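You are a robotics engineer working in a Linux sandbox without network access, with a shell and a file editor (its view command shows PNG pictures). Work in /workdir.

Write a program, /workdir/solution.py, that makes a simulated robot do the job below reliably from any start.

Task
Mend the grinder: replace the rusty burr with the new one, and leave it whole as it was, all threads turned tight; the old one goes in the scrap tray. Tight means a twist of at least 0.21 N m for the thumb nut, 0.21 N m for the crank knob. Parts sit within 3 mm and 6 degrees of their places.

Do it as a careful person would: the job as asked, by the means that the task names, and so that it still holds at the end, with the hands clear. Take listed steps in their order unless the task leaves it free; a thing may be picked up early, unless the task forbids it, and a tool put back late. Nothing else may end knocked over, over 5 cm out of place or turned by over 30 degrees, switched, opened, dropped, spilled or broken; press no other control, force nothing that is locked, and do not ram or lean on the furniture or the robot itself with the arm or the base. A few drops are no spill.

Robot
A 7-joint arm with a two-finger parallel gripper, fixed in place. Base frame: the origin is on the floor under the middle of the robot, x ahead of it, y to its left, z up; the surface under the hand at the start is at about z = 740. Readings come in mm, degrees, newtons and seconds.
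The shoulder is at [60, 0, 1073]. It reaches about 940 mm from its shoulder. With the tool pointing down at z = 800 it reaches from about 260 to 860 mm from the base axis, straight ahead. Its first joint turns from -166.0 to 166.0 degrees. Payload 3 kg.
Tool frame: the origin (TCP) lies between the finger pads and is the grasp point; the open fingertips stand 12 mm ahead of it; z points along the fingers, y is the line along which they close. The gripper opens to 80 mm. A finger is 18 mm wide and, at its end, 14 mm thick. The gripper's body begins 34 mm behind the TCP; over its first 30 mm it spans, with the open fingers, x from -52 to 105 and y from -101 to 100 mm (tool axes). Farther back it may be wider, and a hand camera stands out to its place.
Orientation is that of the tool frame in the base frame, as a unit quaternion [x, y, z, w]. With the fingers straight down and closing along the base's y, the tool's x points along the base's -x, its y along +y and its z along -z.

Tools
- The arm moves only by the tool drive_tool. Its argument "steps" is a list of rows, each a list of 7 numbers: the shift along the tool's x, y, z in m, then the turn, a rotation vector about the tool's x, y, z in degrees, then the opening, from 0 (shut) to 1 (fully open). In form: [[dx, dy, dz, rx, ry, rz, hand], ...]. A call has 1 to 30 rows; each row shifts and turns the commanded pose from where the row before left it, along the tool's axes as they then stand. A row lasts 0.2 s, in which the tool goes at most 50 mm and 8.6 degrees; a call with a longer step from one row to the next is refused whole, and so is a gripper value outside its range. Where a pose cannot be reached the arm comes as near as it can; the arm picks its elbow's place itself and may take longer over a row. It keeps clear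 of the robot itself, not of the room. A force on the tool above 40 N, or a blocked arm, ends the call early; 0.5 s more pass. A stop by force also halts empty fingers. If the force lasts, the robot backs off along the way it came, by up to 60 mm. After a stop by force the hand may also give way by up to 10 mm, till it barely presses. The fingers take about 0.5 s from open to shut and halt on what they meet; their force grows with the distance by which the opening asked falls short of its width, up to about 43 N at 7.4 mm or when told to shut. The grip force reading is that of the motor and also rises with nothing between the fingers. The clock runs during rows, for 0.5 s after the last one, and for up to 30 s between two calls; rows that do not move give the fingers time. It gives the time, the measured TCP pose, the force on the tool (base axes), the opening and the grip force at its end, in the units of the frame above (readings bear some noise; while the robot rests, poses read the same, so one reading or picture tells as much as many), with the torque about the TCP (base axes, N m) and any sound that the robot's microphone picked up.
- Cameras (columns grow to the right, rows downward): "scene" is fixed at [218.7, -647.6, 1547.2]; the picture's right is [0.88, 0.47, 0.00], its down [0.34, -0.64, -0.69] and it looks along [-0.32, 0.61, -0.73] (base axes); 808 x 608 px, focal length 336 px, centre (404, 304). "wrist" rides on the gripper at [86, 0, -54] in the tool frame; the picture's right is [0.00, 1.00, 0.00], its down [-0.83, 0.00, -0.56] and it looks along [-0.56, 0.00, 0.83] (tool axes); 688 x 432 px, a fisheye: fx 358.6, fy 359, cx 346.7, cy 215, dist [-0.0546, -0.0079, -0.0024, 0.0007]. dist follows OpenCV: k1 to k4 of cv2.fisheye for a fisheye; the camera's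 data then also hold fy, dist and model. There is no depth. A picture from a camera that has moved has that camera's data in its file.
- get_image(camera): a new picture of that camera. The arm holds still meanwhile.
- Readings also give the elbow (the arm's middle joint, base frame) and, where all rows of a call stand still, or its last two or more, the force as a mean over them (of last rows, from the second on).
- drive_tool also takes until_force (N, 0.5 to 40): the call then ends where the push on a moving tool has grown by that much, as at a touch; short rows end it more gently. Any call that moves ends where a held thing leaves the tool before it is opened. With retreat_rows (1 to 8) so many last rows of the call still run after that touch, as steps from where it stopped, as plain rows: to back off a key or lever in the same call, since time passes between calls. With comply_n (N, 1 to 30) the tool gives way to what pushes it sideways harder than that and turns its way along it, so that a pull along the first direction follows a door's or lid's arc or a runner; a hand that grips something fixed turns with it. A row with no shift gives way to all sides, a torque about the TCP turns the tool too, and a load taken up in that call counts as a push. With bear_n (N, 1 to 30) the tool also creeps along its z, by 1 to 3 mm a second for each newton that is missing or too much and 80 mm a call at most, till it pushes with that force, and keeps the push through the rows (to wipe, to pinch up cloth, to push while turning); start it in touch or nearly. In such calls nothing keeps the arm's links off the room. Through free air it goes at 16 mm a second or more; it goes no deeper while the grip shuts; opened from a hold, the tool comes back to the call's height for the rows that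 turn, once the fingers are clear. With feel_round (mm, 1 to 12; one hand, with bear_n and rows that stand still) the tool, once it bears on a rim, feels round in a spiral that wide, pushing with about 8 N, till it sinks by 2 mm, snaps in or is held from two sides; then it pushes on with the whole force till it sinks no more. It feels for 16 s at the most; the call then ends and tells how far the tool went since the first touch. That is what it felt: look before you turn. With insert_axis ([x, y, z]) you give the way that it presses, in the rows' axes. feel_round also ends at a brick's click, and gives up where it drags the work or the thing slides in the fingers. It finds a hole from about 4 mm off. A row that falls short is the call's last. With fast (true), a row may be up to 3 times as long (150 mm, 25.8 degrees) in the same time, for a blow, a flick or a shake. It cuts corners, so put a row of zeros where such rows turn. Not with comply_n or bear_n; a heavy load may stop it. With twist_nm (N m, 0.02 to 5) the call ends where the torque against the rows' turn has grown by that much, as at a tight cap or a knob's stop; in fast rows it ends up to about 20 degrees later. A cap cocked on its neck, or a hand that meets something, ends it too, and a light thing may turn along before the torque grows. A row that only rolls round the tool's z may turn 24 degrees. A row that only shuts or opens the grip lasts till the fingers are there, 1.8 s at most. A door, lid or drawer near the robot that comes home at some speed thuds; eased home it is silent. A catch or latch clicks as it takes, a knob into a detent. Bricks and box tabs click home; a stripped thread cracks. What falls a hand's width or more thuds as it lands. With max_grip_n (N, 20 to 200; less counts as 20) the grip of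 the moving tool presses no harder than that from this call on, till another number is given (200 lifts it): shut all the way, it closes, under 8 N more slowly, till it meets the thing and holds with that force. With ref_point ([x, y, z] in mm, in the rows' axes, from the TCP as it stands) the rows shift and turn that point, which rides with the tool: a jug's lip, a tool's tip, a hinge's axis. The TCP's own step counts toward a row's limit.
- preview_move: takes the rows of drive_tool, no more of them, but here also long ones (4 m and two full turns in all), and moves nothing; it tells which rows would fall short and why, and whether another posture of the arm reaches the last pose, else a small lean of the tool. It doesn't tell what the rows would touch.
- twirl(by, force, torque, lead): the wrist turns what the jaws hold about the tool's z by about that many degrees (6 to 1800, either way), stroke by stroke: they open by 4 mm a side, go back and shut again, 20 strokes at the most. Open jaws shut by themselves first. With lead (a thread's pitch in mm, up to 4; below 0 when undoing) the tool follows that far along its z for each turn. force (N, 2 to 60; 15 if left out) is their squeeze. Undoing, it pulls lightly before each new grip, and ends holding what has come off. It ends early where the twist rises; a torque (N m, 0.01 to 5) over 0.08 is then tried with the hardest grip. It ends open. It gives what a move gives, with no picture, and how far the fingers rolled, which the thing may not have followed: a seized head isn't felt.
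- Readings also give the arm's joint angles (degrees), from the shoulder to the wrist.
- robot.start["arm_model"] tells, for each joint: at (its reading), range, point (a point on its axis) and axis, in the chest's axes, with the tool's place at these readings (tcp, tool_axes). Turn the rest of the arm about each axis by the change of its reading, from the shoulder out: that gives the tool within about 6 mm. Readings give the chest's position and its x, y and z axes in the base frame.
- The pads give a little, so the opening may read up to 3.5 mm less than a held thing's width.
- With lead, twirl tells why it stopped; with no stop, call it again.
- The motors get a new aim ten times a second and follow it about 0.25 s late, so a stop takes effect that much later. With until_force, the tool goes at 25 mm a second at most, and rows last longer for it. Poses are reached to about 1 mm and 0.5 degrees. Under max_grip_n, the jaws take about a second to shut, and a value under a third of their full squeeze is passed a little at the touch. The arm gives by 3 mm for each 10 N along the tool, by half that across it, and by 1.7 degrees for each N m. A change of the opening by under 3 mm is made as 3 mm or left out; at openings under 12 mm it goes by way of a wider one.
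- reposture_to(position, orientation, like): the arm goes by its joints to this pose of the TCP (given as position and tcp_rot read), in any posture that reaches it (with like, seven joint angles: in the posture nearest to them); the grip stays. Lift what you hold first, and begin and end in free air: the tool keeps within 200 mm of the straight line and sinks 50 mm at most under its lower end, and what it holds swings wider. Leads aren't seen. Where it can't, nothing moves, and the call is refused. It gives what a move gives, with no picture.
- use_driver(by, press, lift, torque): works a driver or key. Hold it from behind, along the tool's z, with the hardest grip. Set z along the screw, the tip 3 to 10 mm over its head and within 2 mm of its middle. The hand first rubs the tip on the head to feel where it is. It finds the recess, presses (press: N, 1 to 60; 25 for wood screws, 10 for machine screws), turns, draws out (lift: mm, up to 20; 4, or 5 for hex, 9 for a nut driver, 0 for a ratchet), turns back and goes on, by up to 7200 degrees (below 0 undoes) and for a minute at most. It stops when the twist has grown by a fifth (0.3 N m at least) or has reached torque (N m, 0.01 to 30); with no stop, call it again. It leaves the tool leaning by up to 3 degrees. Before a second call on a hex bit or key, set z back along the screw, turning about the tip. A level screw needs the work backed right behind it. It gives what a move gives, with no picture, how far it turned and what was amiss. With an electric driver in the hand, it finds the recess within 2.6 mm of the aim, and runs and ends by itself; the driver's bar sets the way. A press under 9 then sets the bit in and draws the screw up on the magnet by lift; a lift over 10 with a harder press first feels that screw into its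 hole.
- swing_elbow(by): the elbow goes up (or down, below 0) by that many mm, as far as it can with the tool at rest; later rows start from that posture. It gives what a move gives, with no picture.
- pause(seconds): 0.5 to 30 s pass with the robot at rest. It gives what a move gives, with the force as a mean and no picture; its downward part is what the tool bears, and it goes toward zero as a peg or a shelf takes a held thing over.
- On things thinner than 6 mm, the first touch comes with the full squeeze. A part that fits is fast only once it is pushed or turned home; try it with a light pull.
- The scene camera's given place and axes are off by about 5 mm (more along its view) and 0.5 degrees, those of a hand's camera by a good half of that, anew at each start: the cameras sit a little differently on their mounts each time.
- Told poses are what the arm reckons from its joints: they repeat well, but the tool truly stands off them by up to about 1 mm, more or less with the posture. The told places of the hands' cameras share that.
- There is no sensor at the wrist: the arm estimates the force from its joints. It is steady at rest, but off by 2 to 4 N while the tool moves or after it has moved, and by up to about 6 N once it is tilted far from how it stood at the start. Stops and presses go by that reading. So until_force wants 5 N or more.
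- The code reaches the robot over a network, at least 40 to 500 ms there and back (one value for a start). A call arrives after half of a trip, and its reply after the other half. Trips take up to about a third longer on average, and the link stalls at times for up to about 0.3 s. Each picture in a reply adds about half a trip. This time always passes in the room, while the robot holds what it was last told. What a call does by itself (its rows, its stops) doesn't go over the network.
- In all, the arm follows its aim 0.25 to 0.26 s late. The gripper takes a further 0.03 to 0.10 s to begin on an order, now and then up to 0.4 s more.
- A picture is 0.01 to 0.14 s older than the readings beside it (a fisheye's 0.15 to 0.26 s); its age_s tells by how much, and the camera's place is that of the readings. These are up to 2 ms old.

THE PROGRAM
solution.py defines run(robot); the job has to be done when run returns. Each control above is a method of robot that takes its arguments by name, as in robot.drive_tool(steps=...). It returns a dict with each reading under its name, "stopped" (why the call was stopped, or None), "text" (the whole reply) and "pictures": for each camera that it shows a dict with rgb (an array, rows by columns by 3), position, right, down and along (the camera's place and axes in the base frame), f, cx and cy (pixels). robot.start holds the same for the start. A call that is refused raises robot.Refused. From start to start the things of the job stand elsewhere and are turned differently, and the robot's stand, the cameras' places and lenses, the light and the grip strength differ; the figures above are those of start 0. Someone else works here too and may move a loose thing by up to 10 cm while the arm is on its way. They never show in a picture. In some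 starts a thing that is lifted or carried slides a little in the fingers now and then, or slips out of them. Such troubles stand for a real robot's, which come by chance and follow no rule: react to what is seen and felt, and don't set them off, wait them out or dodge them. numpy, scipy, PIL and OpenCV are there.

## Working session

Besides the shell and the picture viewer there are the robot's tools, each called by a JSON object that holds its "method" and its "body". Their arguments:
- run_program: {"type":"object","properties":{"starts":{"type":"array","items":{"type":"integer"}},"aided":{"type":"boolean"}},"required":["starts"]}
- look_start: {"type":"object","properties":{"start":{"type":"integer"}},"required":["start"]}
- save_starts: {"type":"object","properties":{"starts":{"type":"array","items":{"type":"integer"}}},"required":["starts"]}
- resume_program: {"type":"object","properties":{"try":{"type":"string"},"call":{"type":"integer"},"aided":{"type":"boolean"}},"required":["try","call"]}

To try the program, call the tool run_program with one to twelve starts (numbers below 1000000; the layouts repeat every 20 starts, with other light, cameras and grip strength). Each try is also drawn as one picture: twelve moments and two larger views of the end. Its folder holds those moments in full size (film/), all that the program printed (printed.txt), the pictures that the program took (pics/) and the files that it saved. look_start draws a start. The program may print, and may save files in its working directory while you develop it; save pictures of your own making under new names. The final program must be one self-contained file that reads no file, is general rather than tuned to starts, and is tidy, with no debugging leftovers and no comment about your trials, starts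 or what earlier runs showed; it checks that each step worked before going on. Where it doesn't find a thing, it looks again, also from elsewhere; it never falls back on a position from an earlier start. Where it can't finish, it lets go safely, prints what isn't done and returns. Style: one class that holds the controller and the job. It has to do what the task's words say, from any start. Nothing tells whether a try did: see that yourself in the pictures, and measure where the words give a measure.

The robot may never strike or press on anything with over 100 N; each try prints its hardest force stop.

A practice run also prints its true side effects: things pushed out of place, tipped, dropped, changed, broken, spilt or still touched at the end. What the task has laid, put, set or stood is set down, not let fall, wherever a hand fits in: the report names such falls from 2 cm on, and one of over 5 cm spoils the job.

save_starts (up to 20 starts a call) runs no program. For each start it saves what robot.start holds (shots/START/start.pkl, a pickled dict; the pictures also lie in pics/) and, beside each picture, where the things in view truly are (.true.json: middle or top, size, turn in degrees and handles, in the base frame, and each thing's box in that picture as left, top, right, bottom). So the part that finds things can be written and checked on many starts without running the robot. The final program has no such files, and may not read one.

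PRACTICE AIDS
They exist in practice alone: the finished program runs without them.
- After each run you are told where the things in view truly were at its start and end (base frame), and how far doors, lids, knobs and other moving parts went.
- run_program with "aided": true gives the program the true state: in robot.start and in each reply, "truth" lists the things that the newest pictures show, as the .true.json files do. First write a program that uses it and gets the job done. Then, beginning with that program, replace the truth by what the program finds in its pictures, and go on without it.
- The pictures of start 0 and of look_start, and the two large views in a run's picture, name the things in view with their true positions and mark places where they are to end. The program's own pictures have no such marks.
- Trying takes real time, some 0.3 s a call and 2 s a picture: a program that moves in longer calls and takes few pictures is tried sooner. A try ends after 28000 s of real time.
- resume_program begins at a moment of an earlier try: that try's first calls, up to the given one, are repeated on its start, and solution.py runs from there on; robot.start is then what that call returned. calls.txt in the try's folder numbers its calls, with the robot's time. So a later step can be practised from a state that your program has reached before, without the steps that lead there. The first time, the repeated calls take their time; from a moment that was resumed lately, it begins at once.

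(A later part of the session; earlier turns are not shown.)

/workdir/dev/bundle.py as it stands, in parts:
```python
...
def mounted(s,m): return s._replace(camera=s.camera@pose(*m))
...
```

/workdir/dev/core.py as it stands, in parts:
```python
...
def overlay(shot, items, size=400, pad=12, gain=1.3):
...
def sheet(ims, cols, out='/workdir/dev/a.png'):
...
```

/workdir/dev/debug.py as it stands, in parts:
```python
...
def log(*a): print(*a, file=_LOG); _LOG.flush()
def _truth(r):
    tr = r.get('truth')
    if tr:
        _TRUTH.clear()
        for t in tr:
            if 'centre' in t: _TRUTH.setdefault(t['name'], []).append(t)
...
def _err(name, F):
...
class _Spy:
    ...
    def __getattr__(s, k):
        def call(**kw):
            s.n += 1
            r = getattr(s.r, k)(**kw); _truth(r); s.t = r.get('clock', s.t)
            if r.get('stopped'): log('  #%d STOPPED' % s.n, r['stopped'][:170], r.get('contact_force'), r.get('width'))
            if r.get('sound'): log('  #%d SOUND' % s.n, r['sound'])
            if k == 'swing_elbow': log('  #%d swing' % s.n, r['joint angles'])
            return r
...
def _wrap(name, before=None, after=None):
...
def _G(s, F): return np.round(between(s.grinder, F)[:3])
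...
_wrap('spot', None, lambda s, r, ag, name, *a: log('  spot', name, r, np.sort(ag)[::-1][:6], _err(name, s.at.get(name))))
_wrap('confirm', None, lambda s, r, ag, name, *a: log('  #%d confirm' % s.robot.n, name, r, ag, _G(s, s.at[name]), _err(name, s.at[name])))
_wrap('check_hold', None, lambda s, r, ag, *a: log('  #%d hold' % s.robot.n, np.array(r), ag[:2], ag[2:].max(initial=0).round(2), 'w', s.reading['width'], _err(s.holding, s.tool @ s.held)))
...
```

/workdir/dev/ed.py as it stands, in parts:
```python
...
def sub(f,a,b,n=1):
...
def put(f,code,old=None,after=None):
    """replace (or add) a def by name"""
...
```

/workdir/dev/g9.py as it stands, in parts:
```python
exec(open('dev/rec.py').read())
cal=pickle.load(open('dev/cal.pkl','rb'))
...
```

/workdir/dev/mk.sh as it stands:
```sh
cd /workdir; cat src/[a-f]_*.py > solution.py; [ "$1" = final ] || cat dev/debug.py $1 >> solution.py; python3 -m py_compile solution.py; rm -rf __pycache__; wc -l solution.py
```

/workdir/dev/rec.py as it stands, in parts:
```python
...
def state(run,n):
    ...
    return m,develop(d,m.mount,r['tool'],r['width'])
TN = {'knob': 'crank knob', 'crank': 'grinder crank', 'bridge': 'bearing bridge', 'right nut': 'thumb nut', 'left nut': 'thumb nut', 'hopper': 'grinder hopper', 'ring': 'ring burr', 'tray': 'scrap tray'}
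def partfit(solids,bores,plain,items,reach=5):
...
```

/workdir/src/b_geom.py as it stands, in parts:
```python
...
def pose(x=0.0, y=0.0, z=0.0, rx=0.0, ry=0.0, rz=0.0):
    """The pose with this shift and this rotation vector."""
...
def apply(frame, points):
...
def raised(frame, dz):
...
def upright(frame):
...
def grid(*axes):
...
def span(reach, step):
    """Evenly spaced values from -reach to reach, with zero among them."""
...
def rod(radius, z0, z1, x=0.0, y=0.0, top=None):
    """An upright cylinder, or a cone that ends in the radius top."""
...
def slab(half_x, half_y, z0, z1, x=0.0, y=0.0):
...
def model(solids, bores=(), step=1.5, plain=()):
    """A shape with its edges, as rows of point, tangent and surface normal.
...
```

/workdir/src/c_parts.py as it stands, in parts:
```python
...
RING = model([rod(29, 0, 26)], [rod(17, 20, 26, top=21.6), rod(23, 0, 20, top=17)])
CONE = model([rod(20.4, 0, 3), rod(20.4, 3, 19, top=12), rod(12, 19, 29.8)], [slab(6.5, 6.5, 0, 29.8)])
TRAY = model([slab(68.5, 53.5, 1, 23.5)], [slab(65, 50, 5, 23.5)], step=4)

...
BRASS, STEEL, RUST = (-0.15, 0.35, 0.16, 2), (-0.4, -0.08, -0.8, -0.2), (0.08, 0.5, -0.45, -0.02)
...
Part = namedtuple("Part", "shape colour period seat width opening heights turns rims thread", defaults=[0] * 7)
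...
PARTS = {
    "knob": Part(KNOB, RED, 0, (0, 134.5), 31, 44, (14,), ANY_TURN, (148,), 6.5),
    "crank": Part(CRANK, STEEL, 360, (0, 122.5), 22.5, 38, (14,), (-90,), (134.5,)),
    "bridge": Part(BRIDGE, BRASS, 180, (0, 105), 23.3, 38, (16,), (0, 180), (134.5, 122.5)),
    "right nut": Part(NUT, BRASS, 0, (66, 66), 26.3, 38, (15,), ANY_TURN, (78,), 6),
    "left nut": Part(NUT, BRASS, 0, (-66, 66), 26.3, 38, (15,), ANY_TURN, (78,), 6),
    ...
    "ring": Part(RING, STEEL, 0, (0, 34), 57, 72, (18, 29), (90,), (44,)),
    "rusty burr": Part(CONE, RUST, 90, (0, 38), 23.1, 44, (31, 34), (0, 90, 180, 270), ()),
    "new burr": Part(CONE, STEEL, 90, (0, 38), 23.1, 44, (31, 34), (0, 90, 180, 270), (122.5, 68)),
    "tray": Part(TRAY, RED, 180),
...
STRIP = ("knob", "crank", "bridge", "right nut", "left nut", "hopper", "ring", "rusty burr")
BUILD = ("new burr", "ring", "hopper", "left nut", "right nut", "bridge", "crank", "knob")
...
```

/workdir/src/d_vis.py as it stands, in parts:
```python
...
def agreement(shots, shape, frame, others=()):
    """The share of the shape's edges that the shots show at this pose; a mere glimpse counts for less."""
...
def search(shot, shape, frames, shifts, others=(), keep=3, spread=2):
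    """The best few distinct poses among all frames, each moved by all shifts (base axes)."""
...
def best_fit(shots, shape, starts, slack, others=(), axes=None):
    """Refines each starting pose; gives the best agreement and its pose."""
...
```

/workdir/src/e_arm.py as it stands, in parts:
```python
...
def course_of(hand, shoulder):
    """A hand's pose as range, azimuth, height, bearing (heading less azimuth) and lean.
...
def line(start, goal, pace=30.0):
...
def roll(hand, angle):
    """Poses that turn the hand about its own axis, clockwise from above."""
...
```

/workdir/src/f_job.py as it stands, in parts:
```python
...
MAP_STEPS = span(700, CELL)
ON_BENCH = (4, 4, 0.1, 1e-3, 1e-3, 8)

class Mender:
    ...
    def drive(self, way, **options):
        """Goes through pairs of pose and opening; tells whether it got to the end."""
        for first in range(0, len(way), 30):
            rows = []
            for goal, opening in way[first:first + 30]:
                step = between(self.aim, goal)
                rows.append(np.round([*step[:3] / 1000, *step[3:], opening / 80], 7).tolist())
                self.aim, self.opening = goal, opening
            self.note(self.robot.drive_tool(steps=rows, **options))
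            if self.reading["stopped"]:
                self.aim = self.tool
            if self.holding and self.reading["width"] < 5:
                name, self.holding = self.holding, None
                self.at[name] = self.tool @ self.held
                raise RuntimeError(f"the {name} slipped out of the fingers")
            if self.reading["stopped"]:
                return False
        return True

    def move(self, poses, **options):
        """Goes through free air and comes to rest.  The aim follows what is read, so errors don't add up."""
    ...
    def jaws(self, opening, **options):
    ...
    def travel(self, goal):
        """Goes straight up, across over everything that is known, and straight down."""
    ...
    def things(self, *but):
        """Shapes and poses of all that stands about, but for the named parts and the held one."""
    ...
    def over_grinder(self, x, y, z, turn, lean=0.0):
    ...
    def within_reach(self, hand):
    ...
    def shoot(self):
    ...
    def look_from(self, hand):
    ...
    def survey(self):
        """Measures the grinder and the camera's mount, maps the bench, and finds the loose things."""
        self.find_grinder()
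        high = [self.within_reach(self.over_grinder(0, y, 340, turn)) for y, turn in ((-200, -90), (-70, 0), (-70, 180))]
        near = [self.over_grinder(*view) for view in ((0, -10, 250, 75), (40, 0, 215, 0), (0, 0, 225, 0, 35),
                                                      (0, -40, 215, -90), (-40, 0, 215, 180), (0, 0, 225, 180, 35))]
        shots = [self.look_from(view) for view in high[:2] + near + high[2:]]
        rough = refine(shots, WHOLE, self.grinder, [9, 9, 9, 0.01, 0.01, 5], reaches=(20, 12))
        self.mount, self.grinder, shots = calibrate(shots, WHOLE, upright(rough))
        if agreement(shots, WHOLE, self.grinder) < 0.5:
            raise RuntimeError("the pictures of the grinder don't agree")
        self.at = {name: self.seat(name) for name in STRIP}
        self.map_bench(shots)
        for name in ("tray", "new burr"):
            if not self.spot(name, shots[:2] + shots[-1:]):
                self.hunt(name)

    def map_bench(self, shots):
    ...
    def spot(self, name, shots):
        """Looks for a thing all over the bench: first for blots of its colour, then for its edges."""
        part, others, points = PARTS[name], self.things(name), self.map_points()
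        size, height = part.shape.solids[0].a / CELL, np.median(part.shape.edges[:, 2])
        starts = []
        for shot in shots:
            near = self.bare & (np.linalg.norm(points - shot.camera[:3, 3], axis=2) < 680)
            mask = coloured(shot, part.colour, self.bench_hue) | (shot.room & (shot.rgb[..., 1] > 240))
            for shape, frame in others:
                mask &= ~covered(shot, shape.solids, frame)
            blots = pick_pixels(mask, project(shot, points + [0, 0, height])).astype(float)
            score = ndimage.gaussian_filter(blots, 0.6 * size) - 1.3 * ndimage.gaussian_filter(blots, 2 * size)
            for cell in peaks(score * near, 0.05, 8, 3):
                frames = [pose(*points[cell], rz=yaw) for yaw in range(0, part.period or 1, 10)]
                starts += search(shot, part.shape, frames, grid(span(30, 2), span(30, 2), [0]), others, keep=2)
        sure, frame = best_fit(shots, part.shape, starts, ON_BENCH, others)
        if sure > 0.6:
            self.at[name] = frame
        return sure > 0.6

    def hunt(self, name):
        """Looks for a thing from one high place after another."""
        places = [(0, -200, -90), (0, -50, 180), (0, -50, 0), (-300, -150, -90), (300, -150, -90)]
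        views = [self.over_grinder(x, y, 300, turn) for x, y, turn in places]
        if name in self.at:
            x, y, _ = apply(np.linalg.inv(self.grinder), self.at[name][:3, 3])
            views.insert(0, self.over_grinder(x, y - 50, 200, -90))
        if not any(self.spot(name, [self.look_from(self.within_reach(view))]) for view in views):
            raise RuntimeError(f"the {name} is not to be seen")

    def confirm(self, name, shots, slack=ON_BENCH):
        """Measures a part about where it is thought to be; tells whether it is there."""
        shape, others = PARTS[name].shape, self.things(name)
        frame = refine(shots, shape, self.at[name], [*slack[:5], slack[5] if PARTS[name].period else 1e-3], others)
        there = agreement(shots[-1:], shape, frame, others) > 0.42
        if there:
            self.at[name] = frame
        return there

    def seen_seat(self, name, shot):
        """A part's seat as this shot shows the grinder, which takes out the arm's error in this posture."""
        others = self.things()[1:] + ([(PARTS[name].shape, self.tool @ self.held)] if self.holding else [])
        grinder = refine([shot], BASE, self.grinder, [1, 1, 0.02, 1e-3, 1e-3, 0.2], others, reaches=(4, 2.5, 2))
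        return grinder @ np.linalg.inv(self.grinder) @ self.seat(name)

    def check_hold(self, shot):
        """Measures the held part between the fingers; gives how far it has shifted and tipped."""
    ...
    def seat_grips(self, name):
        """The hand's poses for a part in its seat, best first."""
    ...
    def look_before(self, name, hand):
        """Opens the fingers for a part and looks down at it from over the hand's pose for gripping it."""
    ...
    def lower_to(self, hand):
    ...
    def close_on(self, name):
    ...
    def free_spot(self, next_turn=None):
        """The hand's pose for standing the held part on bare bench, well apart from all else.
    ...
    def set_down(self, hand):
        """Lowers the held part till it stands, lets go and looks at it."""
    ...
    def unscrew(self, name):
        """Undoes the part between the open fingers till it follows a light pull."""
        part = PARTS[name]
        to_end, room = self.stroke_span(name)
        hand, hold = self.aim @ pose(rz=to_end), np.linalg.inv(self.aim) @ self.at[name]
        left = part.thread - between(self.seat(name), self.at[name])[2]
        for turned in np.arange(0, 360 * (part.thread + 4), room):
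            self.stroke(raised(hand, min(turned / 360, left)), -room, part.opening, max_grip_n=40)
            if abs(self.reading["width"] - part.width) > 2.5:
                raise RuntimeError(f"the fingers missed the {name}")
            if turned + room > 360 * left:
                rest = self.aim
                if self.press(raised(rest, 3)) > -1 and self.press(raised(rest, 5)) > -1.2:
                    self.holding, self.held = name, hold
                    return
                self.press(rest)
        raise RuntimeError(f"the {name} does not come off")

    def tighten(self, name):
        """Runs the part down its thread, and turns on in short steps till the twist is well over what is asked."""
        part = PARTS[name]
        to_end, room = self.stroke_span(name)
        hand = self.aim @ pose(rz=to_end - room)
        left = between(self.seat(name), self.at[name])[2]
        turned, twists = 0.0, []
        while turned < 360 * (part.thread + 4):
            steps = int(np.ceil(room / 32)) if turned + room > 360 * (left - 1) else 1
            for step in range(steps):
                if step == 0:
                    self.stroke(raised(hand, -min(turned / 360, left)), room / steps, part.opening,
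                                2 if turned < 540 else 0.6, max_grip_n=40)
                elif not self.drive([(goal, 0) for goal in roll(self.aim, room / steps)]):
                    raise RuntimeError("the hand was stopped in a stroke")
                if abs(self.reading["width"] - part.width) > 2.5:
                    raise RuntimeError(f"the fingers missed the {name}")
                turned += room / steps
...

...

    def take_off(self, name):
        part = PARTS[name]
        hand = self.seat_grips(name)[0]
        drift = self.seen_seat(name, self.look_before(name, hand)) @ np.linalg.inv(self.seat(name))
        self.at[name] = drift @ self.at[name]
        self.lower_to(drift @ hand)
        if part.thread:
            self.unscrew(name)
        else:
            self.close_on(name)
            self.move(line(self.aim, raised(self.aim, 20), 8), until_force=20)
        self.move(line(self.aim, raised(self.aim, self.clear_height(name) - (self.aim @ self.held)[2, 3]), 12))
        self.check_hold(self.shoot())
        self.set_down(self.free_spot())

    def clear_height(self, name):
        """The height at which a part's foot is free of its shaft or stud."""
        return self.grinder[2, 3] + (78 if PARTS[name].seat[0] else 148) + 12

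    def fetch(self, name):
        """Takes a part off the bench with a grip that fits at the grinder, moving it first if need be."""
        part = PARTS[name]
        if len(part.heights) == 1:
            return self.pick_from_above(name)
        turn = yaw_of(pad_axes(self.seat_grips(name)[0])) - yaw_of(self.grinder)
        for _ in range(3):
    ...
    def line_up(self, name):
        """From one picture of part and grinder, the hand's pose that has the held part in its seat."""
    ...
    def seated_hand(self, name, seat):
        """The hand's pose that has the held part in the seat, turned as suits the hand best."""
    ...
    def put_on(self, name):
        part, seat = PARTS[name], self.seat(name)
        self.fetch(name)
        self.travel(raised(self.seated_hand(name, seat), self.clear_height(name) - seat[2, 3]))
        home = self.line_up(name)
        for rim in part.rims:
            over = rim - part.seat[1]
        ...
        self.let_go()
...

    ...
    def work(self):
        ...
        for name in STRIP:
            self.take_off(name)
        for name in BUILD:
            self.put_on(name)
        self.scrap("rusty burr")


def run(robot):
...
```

```bash
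cd /workdir && cat > /tmp/e.py <<'E'
exec(open('dev/ed.py').read())
put('f_job','''
    def confirm(self, name, shots, slack=ON_BENCH):
        """Measures a part about where it is thought to be; tells whether it is there."""
        part, others = PARTS[name], self.things(name)
        starts = [self.at[name] @ pose(rz=turn) for turn in span(20 * (part.shape is CONE), 10)]
        frame = best_fit(shots, part.shape, starts, [*slack[:5], slack[5] if part.period else 1e-3], others)[1]
        there = agreement(shots[-1:], part.shape, frame, others) > 0.42
        if there:
            self.at[name] = frame
        return there
''')
E
python3 /tmp/e.py; sh dev/mk.sh
```

```text
1156 solution.py
```

{"method": "run_program", "body": {"starts": [0,5,13], "aided": true}}

```text
start 0: the program ran to its end; ended at 591 s after 227 calls; force stops 0; side effects: cm cone is still touched; picture: runs/017_start0/film.png
truly, at the start (base frame, mm): new burr middle [660.0, 313.0, 755.0], turned -158.0 degrees; ring burr middle [550.0, 409.0, 787.0], turned -45.0 degrees; grinder hopper middle [550.0, 409.0, 822.0], turned -45.0 degrees; bearing bridge middle [550.0, 409.0, 854.0], turned -45.0 degrees; grinder crank middle [578.0, 437.0, 890.0], turned -45.0 degrees; thumb nut middle [503.0, 455.0, 814.0], turned -45.0 degrees; thumb nut middle [597.0, 362.0, 814.0], turned -45.0 degrees; crank knob middle [550.0, 409.0, 884.0], turned -45.0 degrees; scrap tray top [424.0, 678.0, 744.0], turned -153.0 degrees; scrap tray middle [424.0, 678.0, 752.0], turned -63.0 degrees
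truly, at the end (base frame, mm): new burr middle [550.0, 409.0, 826.0], turned 135.0 degrees; ring burr middle [296.0, 578.0, 753.0], turned -2.0 degrees; grinder hopper middle [480.0, 167.0, 762.0], turned -29.0 degrees; bearing bridge middle [352.0, 465.0, 749.0], turned -27.0 degrees; grinder crank middle [610.0, 187.0, 768.0], turned -128.0 degrees; thumb nut middle [421.0, 507.0, 747.0], turned 78.0 degrees; thumb nut middle [396.0, 366.0, 747.0], turned -8.0 degrees; crank knob middle [451.0, 281.0, 750.0], turned -53.0 degrees; rusty burr middle [282.0, 365.0, 755.0], turned -10.0 degrees; scrap tray top [424.0, 678.0, 744.0], turned -153.0 degrees; leaflet middle [829.0, 509.0, 873.0], turned -51.0 degrees; scrap tray middle [424.0, 678.0, 752.0], turned -63.0 degrees
line 1048, in put_on
    home = self.line_up(name)
  File "solution.py", line 1017, in line_up
    raise RuntimeError(f"the {name} slid in the fingers")
RuntimeError: the new burr slid in the fingers

start 5: the program ran to its end; ended at 640 s after 222 calls; force stops 0; side effects: none; picture: runs/017_start5/film.png
truly, at the start (base frame, mm): new burr middle [392.0, -187.0, 755.0], turned 34.0 degrees; ring burr middle [578.0, -100.0, 787.0], turned -90.0 degrees; grinder hopper middle [578.0, -100.0, 822.0], turned -90.0 degrees; bearing bridge middle [578.0, -100.0, 854.0], turned -90.0 degrees; grinder crank middle [617.0, -100.0, 890.0], turned -90.0 degrees; thumb nut middle [578.0, -34.0, 814.0], turned -90.0 degrees; thumb nut middle [578.0, -166.0, 814.0], turned -90.0 degrees; crank knob middle [578.0, -100.0, 884.0], turned -90.0 degrees; scrap tray top [552.0, 211.0, 744.0], turned -167.0 degrees; scrap tray middle [552.0, 211.0, 752.0], turned -77.0 degrees
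truly, at the end (base frame, mm): new burr middle [392.0, -193.0, 755.0], turned 31.0 degrees; ring burr middle [439.0, 40.0, 753.0], turned -38.0 degrees; grinder hopper middle [458.0, -340.0, 762.0], turned -105.0 degrees; bearing bridge middle [437.0, -80.0, 749.0], turned 168.0 degrees; grinder crank middle [682.0, 50.0, 768.0], turned -142.0 degrees; thumb nut middle [557.0, 60.0, 747.0], turned -30.0 degrees; thumb nut middle [679.0, -281.0, 747.0], turned -74.0 degrees; crank knob middle [559.0, -281.0, 750.0], turned -108.0 degrees; rusty burr middle [618.0, -402.0, 755.0], turned -55.0 degrees; scrap tray top [552.0, 211.0, 744.0], turned -167.0 degrees

                      ~^^^^^^^^^^^^^^^
  File "solution.py", line 614, in drive
    raise RuntimeError(f"the {name} slipped out of the fingers")
RuntimeError: the new burr slipped out of the fingers

start 13: the program ran to its end; ended at 313 s after 106 calls; force stops 0; side effects: none; picture: runs/017_start13/film.png
truly, at the start (base frame, mm): new burr middle [231.0, 820.0, 755.0], turned 149.0 degrees; ring burr middle [200.0, 678.0, 787.0], turned 0.0 degrees; grinder hopper middle [200.0, 678.0, 822.0], turned 0.0 degrees; bearing bridge middle [200.0, 678.0, 854.0], turned 0.0 degrees; grinder crank middle [200.0, 717.0, 890.0], turned 0.0 degrees; thumb nut middle [134.0, 678.0, 814.0], turned 0.0 degrees; thumb nut middle [266.0, 678.0, 814.0], turned 0.0 degrees; crank knob middle [200.0, 678.0, 884.0], turned 0.0 degrees; rusty burr middle [200.0, 678.0, 793.0], turned 0.0 degrees; scrap tray top [-3.0, 724.0, 744.0], turned -51.0 degrees
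truly, at the end (base frame, mm): new burr middle [231.0, 820.0, 755.0], turned 149.0 degrees; ring burr middle [200.0, 678.0, 787.0], turned 0.0 degrees; grinder hopper middle [200.0, 678.0, 823.0], turned 0.0 degrees; bearing bridge middle [340.0, 539.0, 749.0], turned -16.0 degrees; grinder crank middle [89.0, 562.0, 768.0], turned 54.0 degrees; thumb nut middle [134.0, 678.0, 814.0], turned 0.0 degrees; thumb nut middle [266.0, 678.0, 820.0], turned 23.0 degrees; crank knob middle [221.0, 518.0, 750.0], turned -2.0 degrees; rusty burr middle [200.0, 678.0, 793.0], turned 0.0 degrees; scrap tray top [-3.0, 724.0, 744.0], turned -51.0 degrees; scrap tray middle [-3.0, 724.0, 752.0], turned 39.0 degrees; leaflet middle [186.0, 1022.0, 873.0], turned 1.0 degrees
                      ~^^^^^^^^^^^^^^^
  File "solution.py", line 614, in drive
    raise RuntimeError(f"the {name} slipped out of the fingers")
RuntimeError: the right nut slipped out of the fingers
```

```bash
cd /workdir && cut -c1-190 runs/017_start0/log.txt | grep -v press | tail -32; echo; cut -c1-230 runs/017_start5/log.txt | grep -v press | tail -36 | head -20; echo;  cut -c1-230 runs/017_start13/log.txt | tail -36 | head -20
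```

```text
  #190 hold [0.48 0.  ] [0.84 0.85] 0.85 w 56.9 ERR [-0.5  0.5  0.1] yaw -44.9/-45.0 tilt 0.1/0
  #192 hold [0.35 0.  ] [0.91 0.94] 0.94 w 56.9 ERR [-1.1 -0.2 -0.1] yaw -2.2/-2.0 tilt 0.2/0
  #197 confirm ring True [0.89 0.89] [-300.  -60.    0.] ERR [-0.8 -0.1  0.2] yaw -2.1/-2.0 tilt 0.0/0
== take_off ('rusty burr',) #197 t=531 cpu=25
  #202 closed 23.1 42.7 [634.  40. 812.  20.  55.] [ 44.  34.  -5. 117. 141.  30.  25.]
  #205 hold [7.   0.76] [0.4  0.74] 0.74 w 23.1 ERR [-1.2  0.1  6.4] yaw -44.4/-45.0 tilt 0.8/0
  #207 hold [0.21 0.  ] [0.73 0.71] 0.72 w 23.1 ERR [-1.1  0.3  6.4] yaw -9.9/-11.0 tilt 0.5/1
  #212 confirm rusty burr True [0.68 0.74 0.75 0.74 0.67 0.75] [-159. -220.    5.] ERR [-0.8  0.   4.9] yaw -9.6/-10.0 tilt 0.0/0
== put_on ('new burr',) #212 t=562 cpu=27
  #214 confirm new burr True [0.61 0.66 0.67 0.66 0.6  0.67] [145.  10.   0.] ERR [-1.   0.1 -0.1] yaw 23.9/-158.0 tilt 0.0/0
  #217 confirm new burr True [0.52 0.59 0.58 0.55 0.51 0.5 ] [145.  10.   0.] ERR [-0.7  0.2  0. ] yaw 19.4/-158.0 tilt 0.0/0
  #219 closed 23.1 43.1 [677.  27. 773.  97.  55.] [21. 62. -9. 73. 59. 82. 42.]
  #221 hold [0.19 0.01] [0.55 0.6 ] 0.63 w 23.1 ERR [-0.4  0.6 -0.2] yaw -42.4/138.0 tilt 0.3/0
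  #223 hold [0.05 0.  ] [0.57 0.63] 0.67 w 23.1 ERR [-0.9 -0.4 -0.5] yaw -44.4/135.0 tilt 0.2/0
  #227 hold [ 6.23 11.76] [0.47 0.56] 0.68 w 23.1 ERR [1.1 2.2 2.8] yaw -45.9/135.0 tilt 11.6/0
Traceback (most recent call last):
  File "solution.py", line 1153, in run
    try: m.work()
         ~~~~~~^^
  File "solution.py", line 1087, in work
    self.put_on(name)
    ~~~~~~~~~~~^^^^^^
  File "solution.py", line 1132, in g
    n = len(_AG); r = f(self, *a, **k)
                      ~^^^^^^^^^^^^^^^
  File "solution.py", line 1048, in put_on
    home = self.line_up(name)
  File "solution.py", line 1017, in line_up
    raise RuntimeError(f"the {name} slid in the fingers")
RuntimeError: the new burr slid in the fingers

END #227 t=591 cpu=29

  #174 closed 56.6 41.9 [524. -11. 842.  20.  55.] [ 61.  48. -68. 145. 147.  59.  54.]
  #177 hold [0.36 0.01] [0.73 0.75] 0.76 w 56.6 ERR [-0.5 -0.5 -0.3] yaw -90.2/-90.0 tilt 0.0/0
  #179 hold [0.27 0.  ] [0.74 0.77] 0.78 w 56.6 ERR [ 0.1  0.4 -0.3] yaw -104.8/-105.0 tilt 0.3/0
  #184 confirm hopper True [0.84 0.84] [ 240. -120.    0.] ERR [ 0.  -0.3  0.5] yaw -104.9/-105.0 tilt 0.0/0
== take_off ('ring',) #184 t=555 cpu=25
  #189 closed 56.9 42.3 [523. -11. 803.  20.  55.] [ 54.  49. -60. 142. 151.  60.  49.]
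  #192 hold [0.49 0.  ] [0.89 0.9 ] 0.9 w 56.9 ERR [ 0.1  0.1 -0.6] yaw -90.0/-90.0 tilt 0.2/0
  #194 hold [0.52 0.  ] [0.88 0.89] 0.89 w 56.9 ERR [-0.7  0.2 -0.1] yaw -37.9/-38.0 tilt 0.1/0
  #199 confirm ring True [0.78 0.78] [-140. -139.   -0.] ERR [-0.5 -0.8 -0.2] yaw -37.8/-38.0 tilt 0.0/0
== take_off ('rusty burr',) #199 t=589 cpu=26
  #204 closed 23.0 42.2 [524. -11. 812.  20.  55.] [ 50.  42. -58. 142. 149.  56.  45.]
  #207 hold [6.75 0.74] [0.39 0.73] 0.73 w 23.0 ERR [0.4 0.1 6.8] yaw -90.6/-90.0 tilt 0.7/0
  #209 hold [0.52 0.01] [0.7  0.69] 0.71 w 23.0 ERR [-0.2  0.3  6.1] yaw -53.8/-54.0 tilt 0.3/1
  #214 confirm rusty burr True [0.65 0.71 0.7  0.7  0.65 0.71] [301.  41.   7.] ERR [0.5 0.  6.5] yaw -57.3/-55.0 tilt 0.0/0
== put_on ('new burr',) #214 t=623 cpu=28
  #216 confirm new burr True [0.51 0.52 0.56 0.51 0.51 0.56] [  87. -186.    0.] ERR [-0.2 -0.3 -0. ] yaw 32.9/34.0 tilt 0.0/0
  #219 confirm new burr True [0.48 0.55 0.57 0.57 0.5  0.56] [  87. -186.    0.] ERR [ 0.  -0.2  0.1] yaw 32.9/34.0 tilt 0.0/0
  #221 closed 23.0 42.3 [380. -30. 774.  72.  55.] [ 14.  46. -58. 148. 101.  91.  13.]
  #222 STOPPED stopped in row 11: the held thing left the tool; the commanded pose is now the measured one [-0.1, -0.5, 1.3] 0.0
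ne 1042, in put_on

  #41 press 2.0 [ 0.06 -0.17] [-0.2, -1.3, 1.9] foot -0.0
  #44 confirm knob True [0.68 0.68] [  20. -159.   -0.] ERR [-0.3  0.6 -0.2] yaw -117.3/-2.0 tilt 0.0/0
== take_off ('crank',) #44 t=148 cpu=20
  #50 closed 22.2 39.6 [692.  78. 876. 191.   0.] [ 77.  38.   2.  93.  -1.  49. -11.]
  #53 hold [0.05 0.  ] [0.69 0.72] 0.72 w 22.2 ERR [ 0.5  0.3 -0.1] yaw 0.2/0.0 tilt 0.0/0
  #55 hold [0.11 0.  ] [0.66 0.68] 0.68 w 22.2 ERR [ 0.5 -0.6 -0.2] yaw 53.9/54.0 tilt 0.4/1
  #57 press 2.1 [0.38 0.64] [0.8, -1.5, 1.6] foot 0.1
  #60 confirm crank True [0.66 0.66] [ -80. -139.    0.] ERR [ 0.   0.1 -0. ] yaw 54.0/54.0 tilt 0.0/0
== take_off ('bridge',) #60 t=178 cpu=21
  #65 closed 23.4 40.3 [693.  78. 861. 282.  -0.] [ 68.  40.  13.  92. -11.  49. -96.]
  #68 hold [0.64 0.  ] [0.72 0.76] 0.77 w 23.4 ERR [0.7 0.2 0.2] yaw -0.0/0.0 tilt 0.0/0
  #70 hold [0.11 0.01] [0.63 0.72] 0.72 w 23.4 ERR [ 0.8 -0.6  0.3] yaw -14.4/-16.0 tilt 0.4/1
  #72 press 2.1 [0.7  0.84] [-0.4, -1.5, 1.9] foot 0.1
  #75 confirm bridge True [0.76 0.76] [ 140. -139.    0.] ERR [ 0.9 -0.3 -0.3] yaw -14.9/-16.0 tilt 0.0/0
== take_off ('right nut',) #75 t=205 cpu=22
  #104 press 1.2 [-0.15 -0.06] [1.0, -0.7, -3.0] 
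  #105 press 0.8 [-0.15  0.14] [1.5, -0.3, -3.5] 
  #106 STOPPED stopped in row 4: the held thing left the tool; the commanded pose is now the measured one [1.1, 0.1, -1.9] 0.0
  ~~~~~~~~~~~~~^^^^^^
  File "solution.py", line 1132, in g
```

```bash
cd /workdir && cat > dev/v.py <<'E'
exec(open('dev/rec.py').read())
_TC = {'knob': (0,0,10), 'crank': (0,39.6,28), 'bridge': (0,0,8.75), 'right nut': (0,0,7.5), 'left nut': (0,0,7.5), 'hopper': (0,0,22.5), 'ring': (0,0,13), 'tray': (0,0,12.5)}
def show(items,cols=4,size=350,both=True):
    ims=[]
    for run,n,name in items:
        m,s=state(run,n); name=name or m.holding
        F=m.tool@m.held if m.holding==name else m.at[name]
        ims.append(overlay(s,[(PARTS[name].shape,F,m.things(name))],size,pad=30))
    sheet(ims,cols)
if len(sys.argv)>1:
    its=[a.split(':') for a in sys.argv[1:]]
    show([(a[0],int(a[1]),a[2].replace('_',' ') if len(a)>2 else None) for a in its], cols=min(4,len(its)))
E
python3 dev/v.py 17.0:205 17.0:207 17.0:212:rusty_burr 17.5:209 17.0:217:new_burr 17.0:221 17.0:223 17.0:227; sed -n 218,230p runs/017_start5/calls.txt | cut -c1-200
```

```text
218 632.9 s drive_tool
219 633.3 s get_image
220 635.3 s drive_tool
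221 636.8 s drive_tool
222 639.8 s drive_tool
```

View /workdir/dev/a.png

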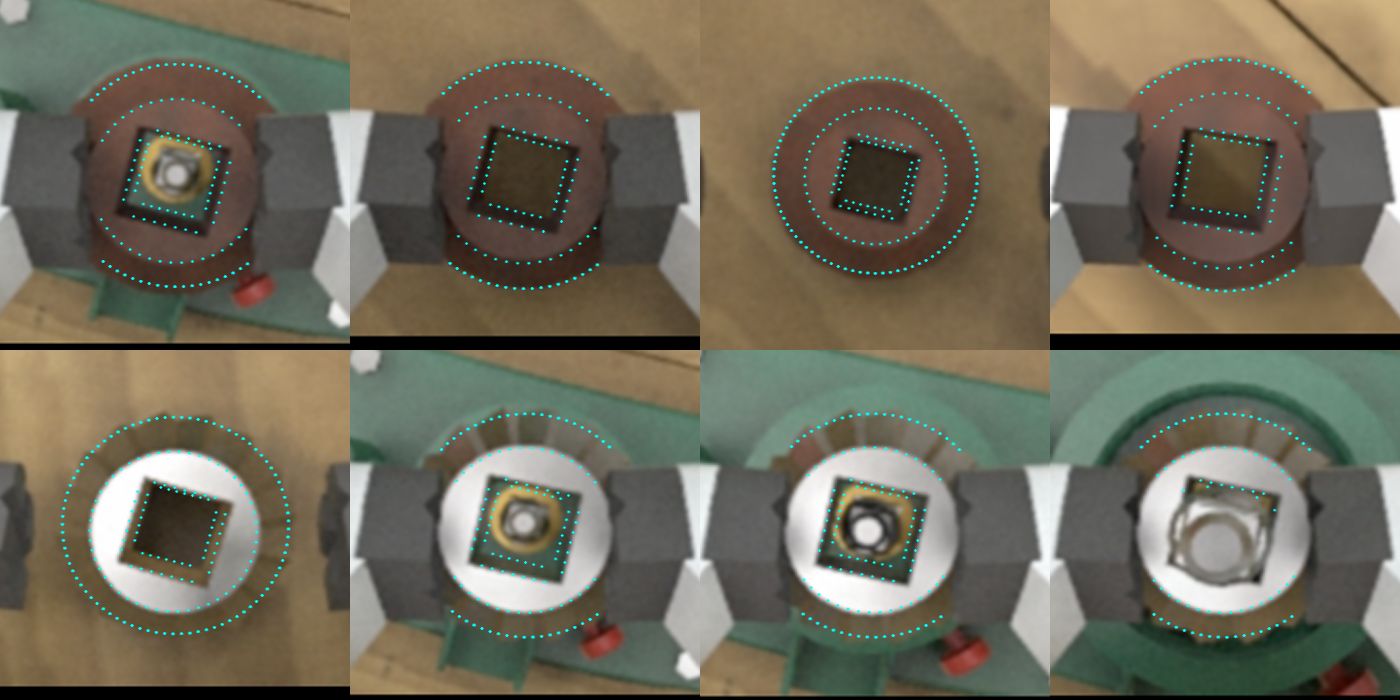

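```bash
cd /workdir && cat > dev/g11.py <<'E'
exec(open('dev/rec.py').read())
def items(lst,name):
    out=[]
    for run,n in lst:
        m,s=state(run,n); t=m.truth[name][0]; F=m.tool@m.held if m.holding==name else m.at[name]
        F=pose(F[0,3],F[1,3],t['centre'][2]-15,rz=t['yaw']); out.append((s,F,[2,2,.1,.1,.1,4],m.things(name)))
    return out
res=[]
for name,lst,r in (('rusty burr',[('17.0',205),('17.0',207),('17.0',212),('17.5',207),('17.5',209),('17.5',214)],21.3),('new burr',[('17.0',214),('17.0',217),('17.0',221),('17.0',223),('17.5',216),('17.5',219)],20.6)):
    print(name); res+=partfit([rod(r, 0, 3), rod(r, 3, 19, top=12), rod(12, 19, 29.8)], [slab(7.6, 7.6, 0, 29.8)],[],items(lst,name),reach=4)
print([round(agreement([s],p,F,o),2) for s,p,F,o,_ in res])
sheet([overlay(s,[(p,F,o)],350,pad=30) for s,p,F,o,_ in res],4)
E
python3 dev/g11.py
```

```text
rusty burr
rim r21.3 z3.0 @0,0                      n  694 sure 0.84 [-0.13  2.06]
rim r12.0 z29.8 @0,0                     n  228 sure 0.61 [0.02 0.58]
x 7.6 z0.0 @0,0                          n  108 sure 0.67 [0.02 1.1 ]
y 7.6 z0.0 @0,0                          n  108 sure 0.63 [ 0.09 -2.04]
x 7.6 z29.8 @0,0                         n  108 sure 0.29 [-0.64  0.24]
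y 7.6 z29.8 @0,0                         n  108 sure 0.26 [-0.71  0.34]
wall r12.0-12.0 z19.0-29.8 @0,0          n   25 sure 0.00 [-0.  0.]
new burr
rim r20.6 z3.0 @0,0                      n  854 sure 0.45 [-0.12  1.55]
rim r12.0 z29.8 @0,0                     n  264 sure 0.81 [ 0.3 -1.2]
x 7.6 z0.0 @0,0                          n  108 sure 0.62 [0.1  0.24]
y 7.6 z0.0 @0,0                          n  108 sure 0.55 [ 0.03 -0.39]
x 7.6 z29.8 @0,0                         n  108 sure 0.24 [-0.68  0.55]
y 7.6 z29.8 @0,0                         n  108 sure 0.22 [-0.78 -0.39]
wall r12.0-12.0 z19.0-29.8 @0,0          n   71 sure 0.50 [ 1.04 -0.  ]
[0.58, 0.53, 0.78, 0.59, 0.53, 0.68, 0.61, 0.36, 0.39, 0.45, 0.53, 0.42]
```

View /workdir/dev/a.png

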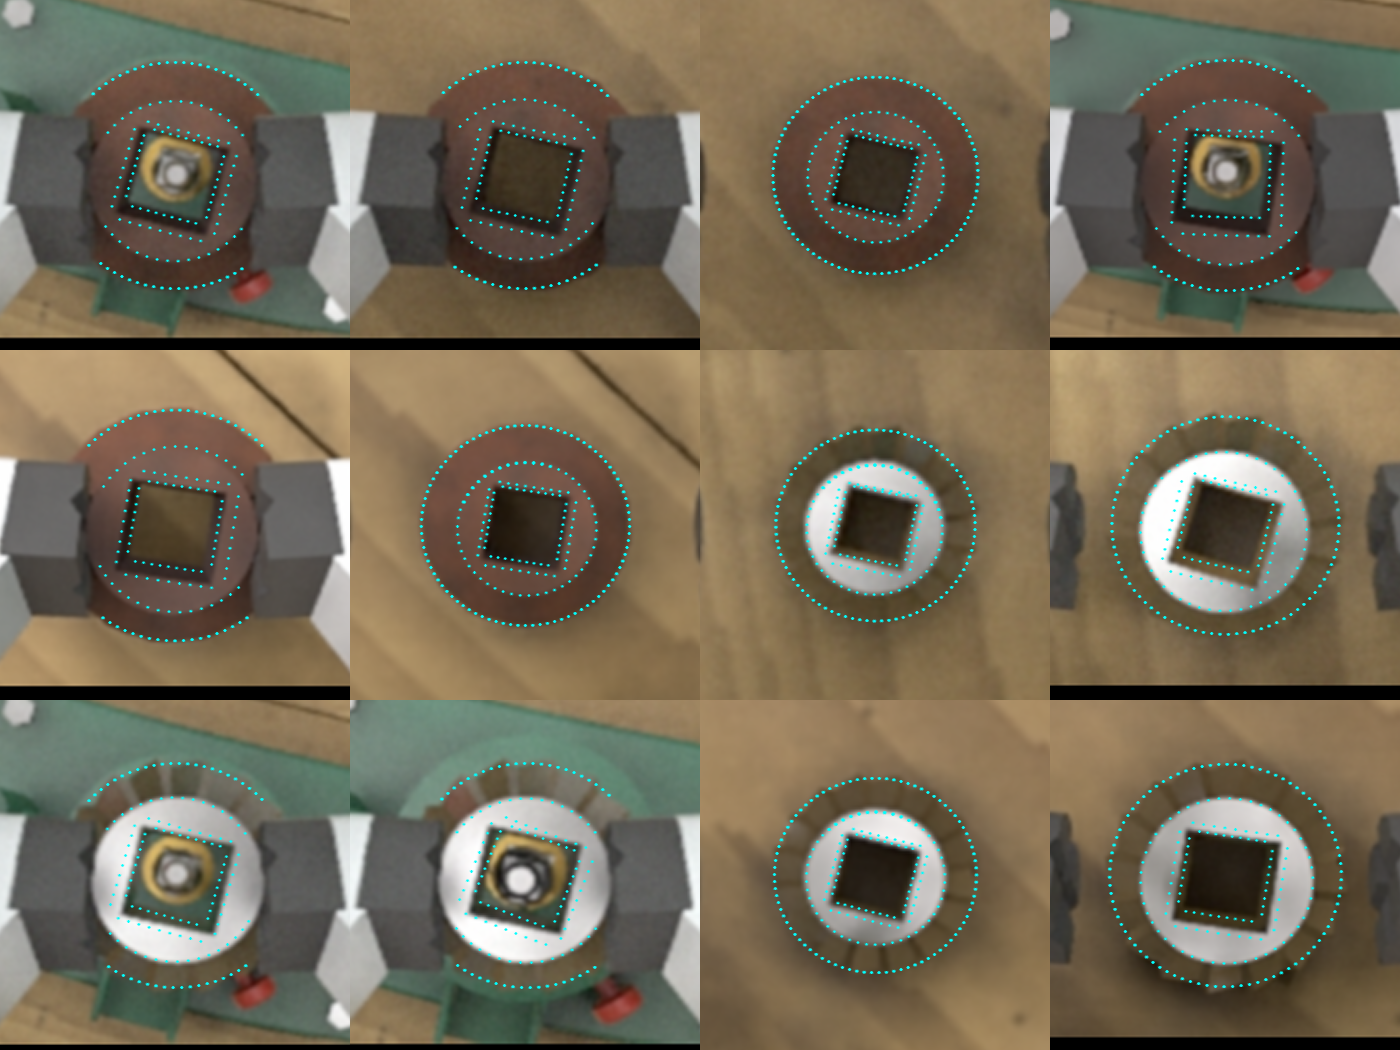

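```bash
cd /workdir && sed -i 's/\[slab(7.6, 7.6, 0, 29.8)\]/[slab(6.85, 6.85, 15, 29.8), slab(9,9,0,15)]/; s/,21.3)/,21.5)/; s/,20.6))/,20.8))/' dev/g11.py && python3 dev/g11.py
```

```text
rusty burr
rim r21.5 z3.0 @0,0                      n  706 sure 0.92 [-0.3   2.04]
rim r12.0 z29.8 @0,0                     n  228 sure 0.65 [0.04 0.42]
x 6.8 z15.0 @0,0                         n   84 sure 0.40 [0.26 0.23]
y 6.8 z15.0 @0,0                         n   84 sure 0.48 [0.15 1.72]
x 6.8 z29.8 @0,0                         n   84 sure 0.84 [-0.13 -0.29]
y 6.8 z29.8 @0,0                         n   84 sure 0.85 [-0.1  -0.04]
wall r12.0-12.0 z19.0-29.8 @0,0          n   25 sure 0.00 [ 0. -0.]
new burr
rim r20.8 z3.0 @0,0                      n  864 sure 0.45 [-0.22  1.54]
rim r12.0 z29.8 @0,0                     n  264 sure 0.82 [ 0.38 -1.9 ]
x 6.8 z15.0 @0,0                         n   84 sure 0.54 [0.29 1.03]
y 6.8 z15.0 @0,0                         n   84 sure 0.53 [0.28 2.73]
x 6.8 z29.8 @0,0                         n   84 sure 0.74 [-0.24  0.3 ]
y 6.8 z29.8 @0,0                         n   84 sure 0.76 [-0.16 -1.  ]
wall r12.0-12.0 z19.0-29.8 @0,0          n   73 sure 0.55 [ 0.87 -0.  ]
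[0.76, 0.72, 0.88, 0.76, 0.7, 0.77, 0.7, 0.47, 0.5, 0.51, 0.62, 0.52]
```

```bash
cd /workdir && cat > /tmp/e.py <<'E'
exec(open('dev/ed.py').read())
sub('c_parts','''CONE = model([rod(20.4, 0, 3), rod(20.4, 3, 19, top=12), rod(12, 19, 29.8)], [slab(6.5, 6.5, 0, 29.8)])
''','''NEW_CONE, OLD_CONE = (model([rod(foot, 0, 4.5), rod(foot, 4.5, 19, top=12), rod(12.1, 19, 29.8)],
                            [slab(6.7, 6.7, 21, 29.8), slab(8.4, 8.4, 0, 21)]) for foot in (20.6, 21.3))
''')
sub('c_parts','Part(CONE, RUST','Part(OLD_CONE, RUST')
sub('c_parts','Part(CONE, STEEL','Part(NEW_CONE, STEEL')
sub('c_parts','(122.5, 68))','(122.5, 102, 68, 47.5))')
sub('f_job','part.shape is CONE','part.period == 90')
sub('f_job','''            if self.holding and self.reading["width"] < 5:''','''            if self.holding and self.reading["width"] < 0.6 * PARTS[self.holding].width:''')
sub('f_job','''ON_BENCH = (4, 4, 0.1, 1e-3, 1e-3, 8)''','''ON_BENCH, ON_GRINDER = (4, 4, 0.1, 1e-3, 1e-3, 8), (2, 2, 2, 1, 1, 5)''')
sub('f_job','''            if not self.spot(name, shots[:2] + shots[-1:]):
                self.hunt(name)
''','''            if not (self.spot(name, shots[:2] + shots[-1:]) or self.hunt(name)):
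                raise RuntimeError(f"the {name} is not to be seen")
''')
put('f_job','''
    def hunt(self, name):
        """Looks for a thing on the bench: about where it was, then from one high place after another."""
        places = [(0, -200, -90), (0, -50, 180), (0, -50, 0), (-300, -150, -90), (300, -150, -90)]
        views = [self.over_grinder(x, y, 300, turn) for x, y, turn in places]
        if name in self.at:
            x, y, _ = apply(np.linalg.inv(self.grinder), self.at[name][:3, 3])
            views.insert(0, self.over_grinder(x, y - 50, 210, -90))
        self.opening = 80.0
        return any(self.spot(name, [self.look_from(self.within_reach(view))]) for view in views)

    def spot_on_grinder(self, name):
        """Looks for a part in its seat or caught anywhere above it."""
        part, seat, others = PARTS[name], self.seat(name), self.things(name)
        self.opening = 80.0
        shots = [self.look_from(self.over_grinder(*view)) for view in ((0, -10, 225, -90, 15), (0, 0, 225, 180, 35))]
        frames = [seat @ pose(rz=yaw) for yaw in span(part.period / 2, 6)]
        rises = grid([0], [0], np.arange(0, self.clear_height(name) - seat[2, 3] - 12, 1.5))
        starts = [seat] + search(shots[0], part.shape, frames, rises, others)
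        sure, frame = best_fit(shots, part.shape, starts, [*ON_GRINDER[:5], 5 if part.period else 1e-3], others)
        if sure > 0.55:
            self.at[name] = frame
            self.mounted.add(name)
        return sure > 0.55
''')
sub('f_job','''        if sure > 0.6:
            self.at[name] = frame
''','''        if sure > 0.6:
            self.at[name] = frame
            self.mounted.discard(name)
''')
put('f_job','''
    def stroke(self, hand, turn, opening, push=0.0):
        """Opens, goes back to the pose hand, grips and turns."""
        back = course_of(self.aim, self.shoulder)[3] - course_of(hand, self.shoulder)[3]
        way = [(step, opening) for step in [self.aim, hand @ pose(rz=-back), *roll(hand @ pose(rz=-back), back)]]
        way += [(step, 0) for step in [hand, raised(hand, -push), *roll(raised(hand, -push), turn)]]
        if not self.drive(way, max_grip_n=40):
            raise RuntimeError("the hand was stopped in a stroke")
''')
sub('f_job','-room, part.opening, max_grip_n=40)','-room, part.opening)')
sub('f_job','2 if turned < 540 else 0.6, max_grip_n=40)','2 if turned < 540 else 0.6)')
put('f_job','''
    def take_off(self, name):
        if name not in self.mounted:
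            return
        seat = self.seat(name)
        hand = upright(self.at[name]) @ np.linalg.inv(seat) @ self.seat_grips(name)[0]
        drift = self.seen_seat(name, self.look_before(name, hand)) @ np.linalg.inv(seat)
        self.at[name] = drift @ self.at[name]
        self.lower_to(drift @ hand)
        if PARTS[name].thread:
            self.unscrew(name)
        else:
            self.close_on(name)
        self.park(name)

    def park(self, name):
        """Draws the held part off the grinder, if it is on it, and stands it on the bench."""
        rise = self.clear_height(name) - (self.aim @ self.held)[2, 3] if name in self.mounted else 20
        top = raised(self.aim, max(rise, 0))
        self.move(line(self.aim, raised(self.aim, np.clip(rise, 0, 20)), 8), until_force=20)
        self.move(line(self.aim, top, 12))
        self.mounted.discard(name)
        self.check_hold(self.shoot())
        self.set_down(self.free_spot())
''')
sub('f_job','''        self.fetch(name)
        self.travel(raised(self.seated_hand(name, seat), self.clear_height(name) - seat[2, 3]))
        home = self.line_up(name)
''','''        self.take_off(name)
        self.fetch(name)
        self.travel(raised(self.seated_hand(name, seat), self.clear_height(name) - seat[2, 3]))
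        self.mounted.add(name)
        home = self.line_up(name)
''')
sub('f_job','''            home = self.line_up(name)
            self.move([raised(home, over + 2.5)])
''','''            if rim == part.rims[0]:
                home = self.line_up(name)
                self.move([raised(home, over + 2.5)])
''')
put('f_job','''
    def recover(self, name):
        """Gets the hand empty and finds out where the part is."""
        if self.holding:
            return self.park(name)
        self.jaws(PARTS[name].opening)
        by_seat = np.linalg.norm((self.at[name] - self.seat(name))[:2, 3]) < 30
        looks = (self.spot_on_grinder, self.hunt) if by_seat else (self.hunt, self.spot_on_grinder)
        if not any(look(name) for look in looks):
            raise RuntimeError(f"the {name} is not to be seen")

    def persist(self, step, name):
        for attempt in range(6):
            try:
                if attempt:
                    self.recover(name)
                return step(name)
            except (RuntimeError, self.robot.Refused) as trouble:
                print(f"Trouble: {trouble}.")
        raise RuntimeError(f"the {name} could not be dealt with")

    def work(self):
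        self.survey()
        for name in STRIP:
            self.persist(self.take_off, name)
        for name in BUILD:
            self.persist(self.put_on, name)
        self.persist(self.scrap, "rusty burr")
        self.move(line(self.aim, raised(self.aim, 120)))
''',old='work')
sub('/workdir/dev/debug.py',"            if r.get('sound'): log('  #%d SOUND' % s.n, r['sound'])","            if 'sound' in r['text'].lower() or 'heard' in r['text'].lower(): log('  #%d SOUND' % s.n, [l for l in r['text'].split('\\n') if 'sound' in l.lower() or 'heard' in l.lower()])")
sub('/workdir/dev/debug.py',"def _truth(r):","_print = print\ndef print(*a, **k):\n    _print(*a, **k)\n    if 'file' not in k: log('!!', *a)\ndef _truth(r):")
sub('/workdir/dev/debug.py',"_wrap('confirm',","_wrap('spot_on_grinder', None, lambda s, r, ag, name, *a: log('  on_grinder', name, r, ag, _G(s, s.at[name]), _err(name, s.at.get(name))))\n_wrap('confirm',")
sub('/workdir/dev/debug.py',"r.get('contact_force'), r.get('width'))","r.get('contact_force'), r.get('width'), r.get('position'))")
E
python3 /tmp/e.py; sh dev/mk.sh; cat > dev/g12.py <<'E'
exec(open('dev/v.py').read())
for run,n in (('17.0',199),('17.5',201)):
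    m,s=state(run,n); print(best_fit([s],OLD_CONE,[m.seat('rusty burr')],ON_GRINDER,m.things('rusty burr'))[0])
for run,n in (('17.0',205),('17.5',207),('17.0',221),('17.0',223),('17.0',227)):
    m,s=state(run,n); print(m.check_hold(s), agreement([s],PARTS[m.holding].shape,m.tool@m.held,m.things()))
show([('17.0',199,'rusty burr'),('17.5',201,'rusty burr'),('17.0',205,None),('17.0',221,None)])
E
python3 dev/g12.py
```

```text
1207 solution.py
0.46836259162730226
0.489200730262044
(np.float64(0.5459896233277329), np.float64(0.0015929138431593545)) 0.7337201718441554
(np.float64(0.18255330270929918), np.float64(0.0014326543555803818)) 0.7162736530340605
(np.float64(0.17585088503070728), np.float64(0.0074855880721170385)) 0.5261592971373281
(np.float64(0.13854748336164666), np.float64(0.0023967441759341667)) 0.5256481071092216
(np.float64(5.944853255632763), np.float64(11.216693245577593)) 0.7050517524401673
```

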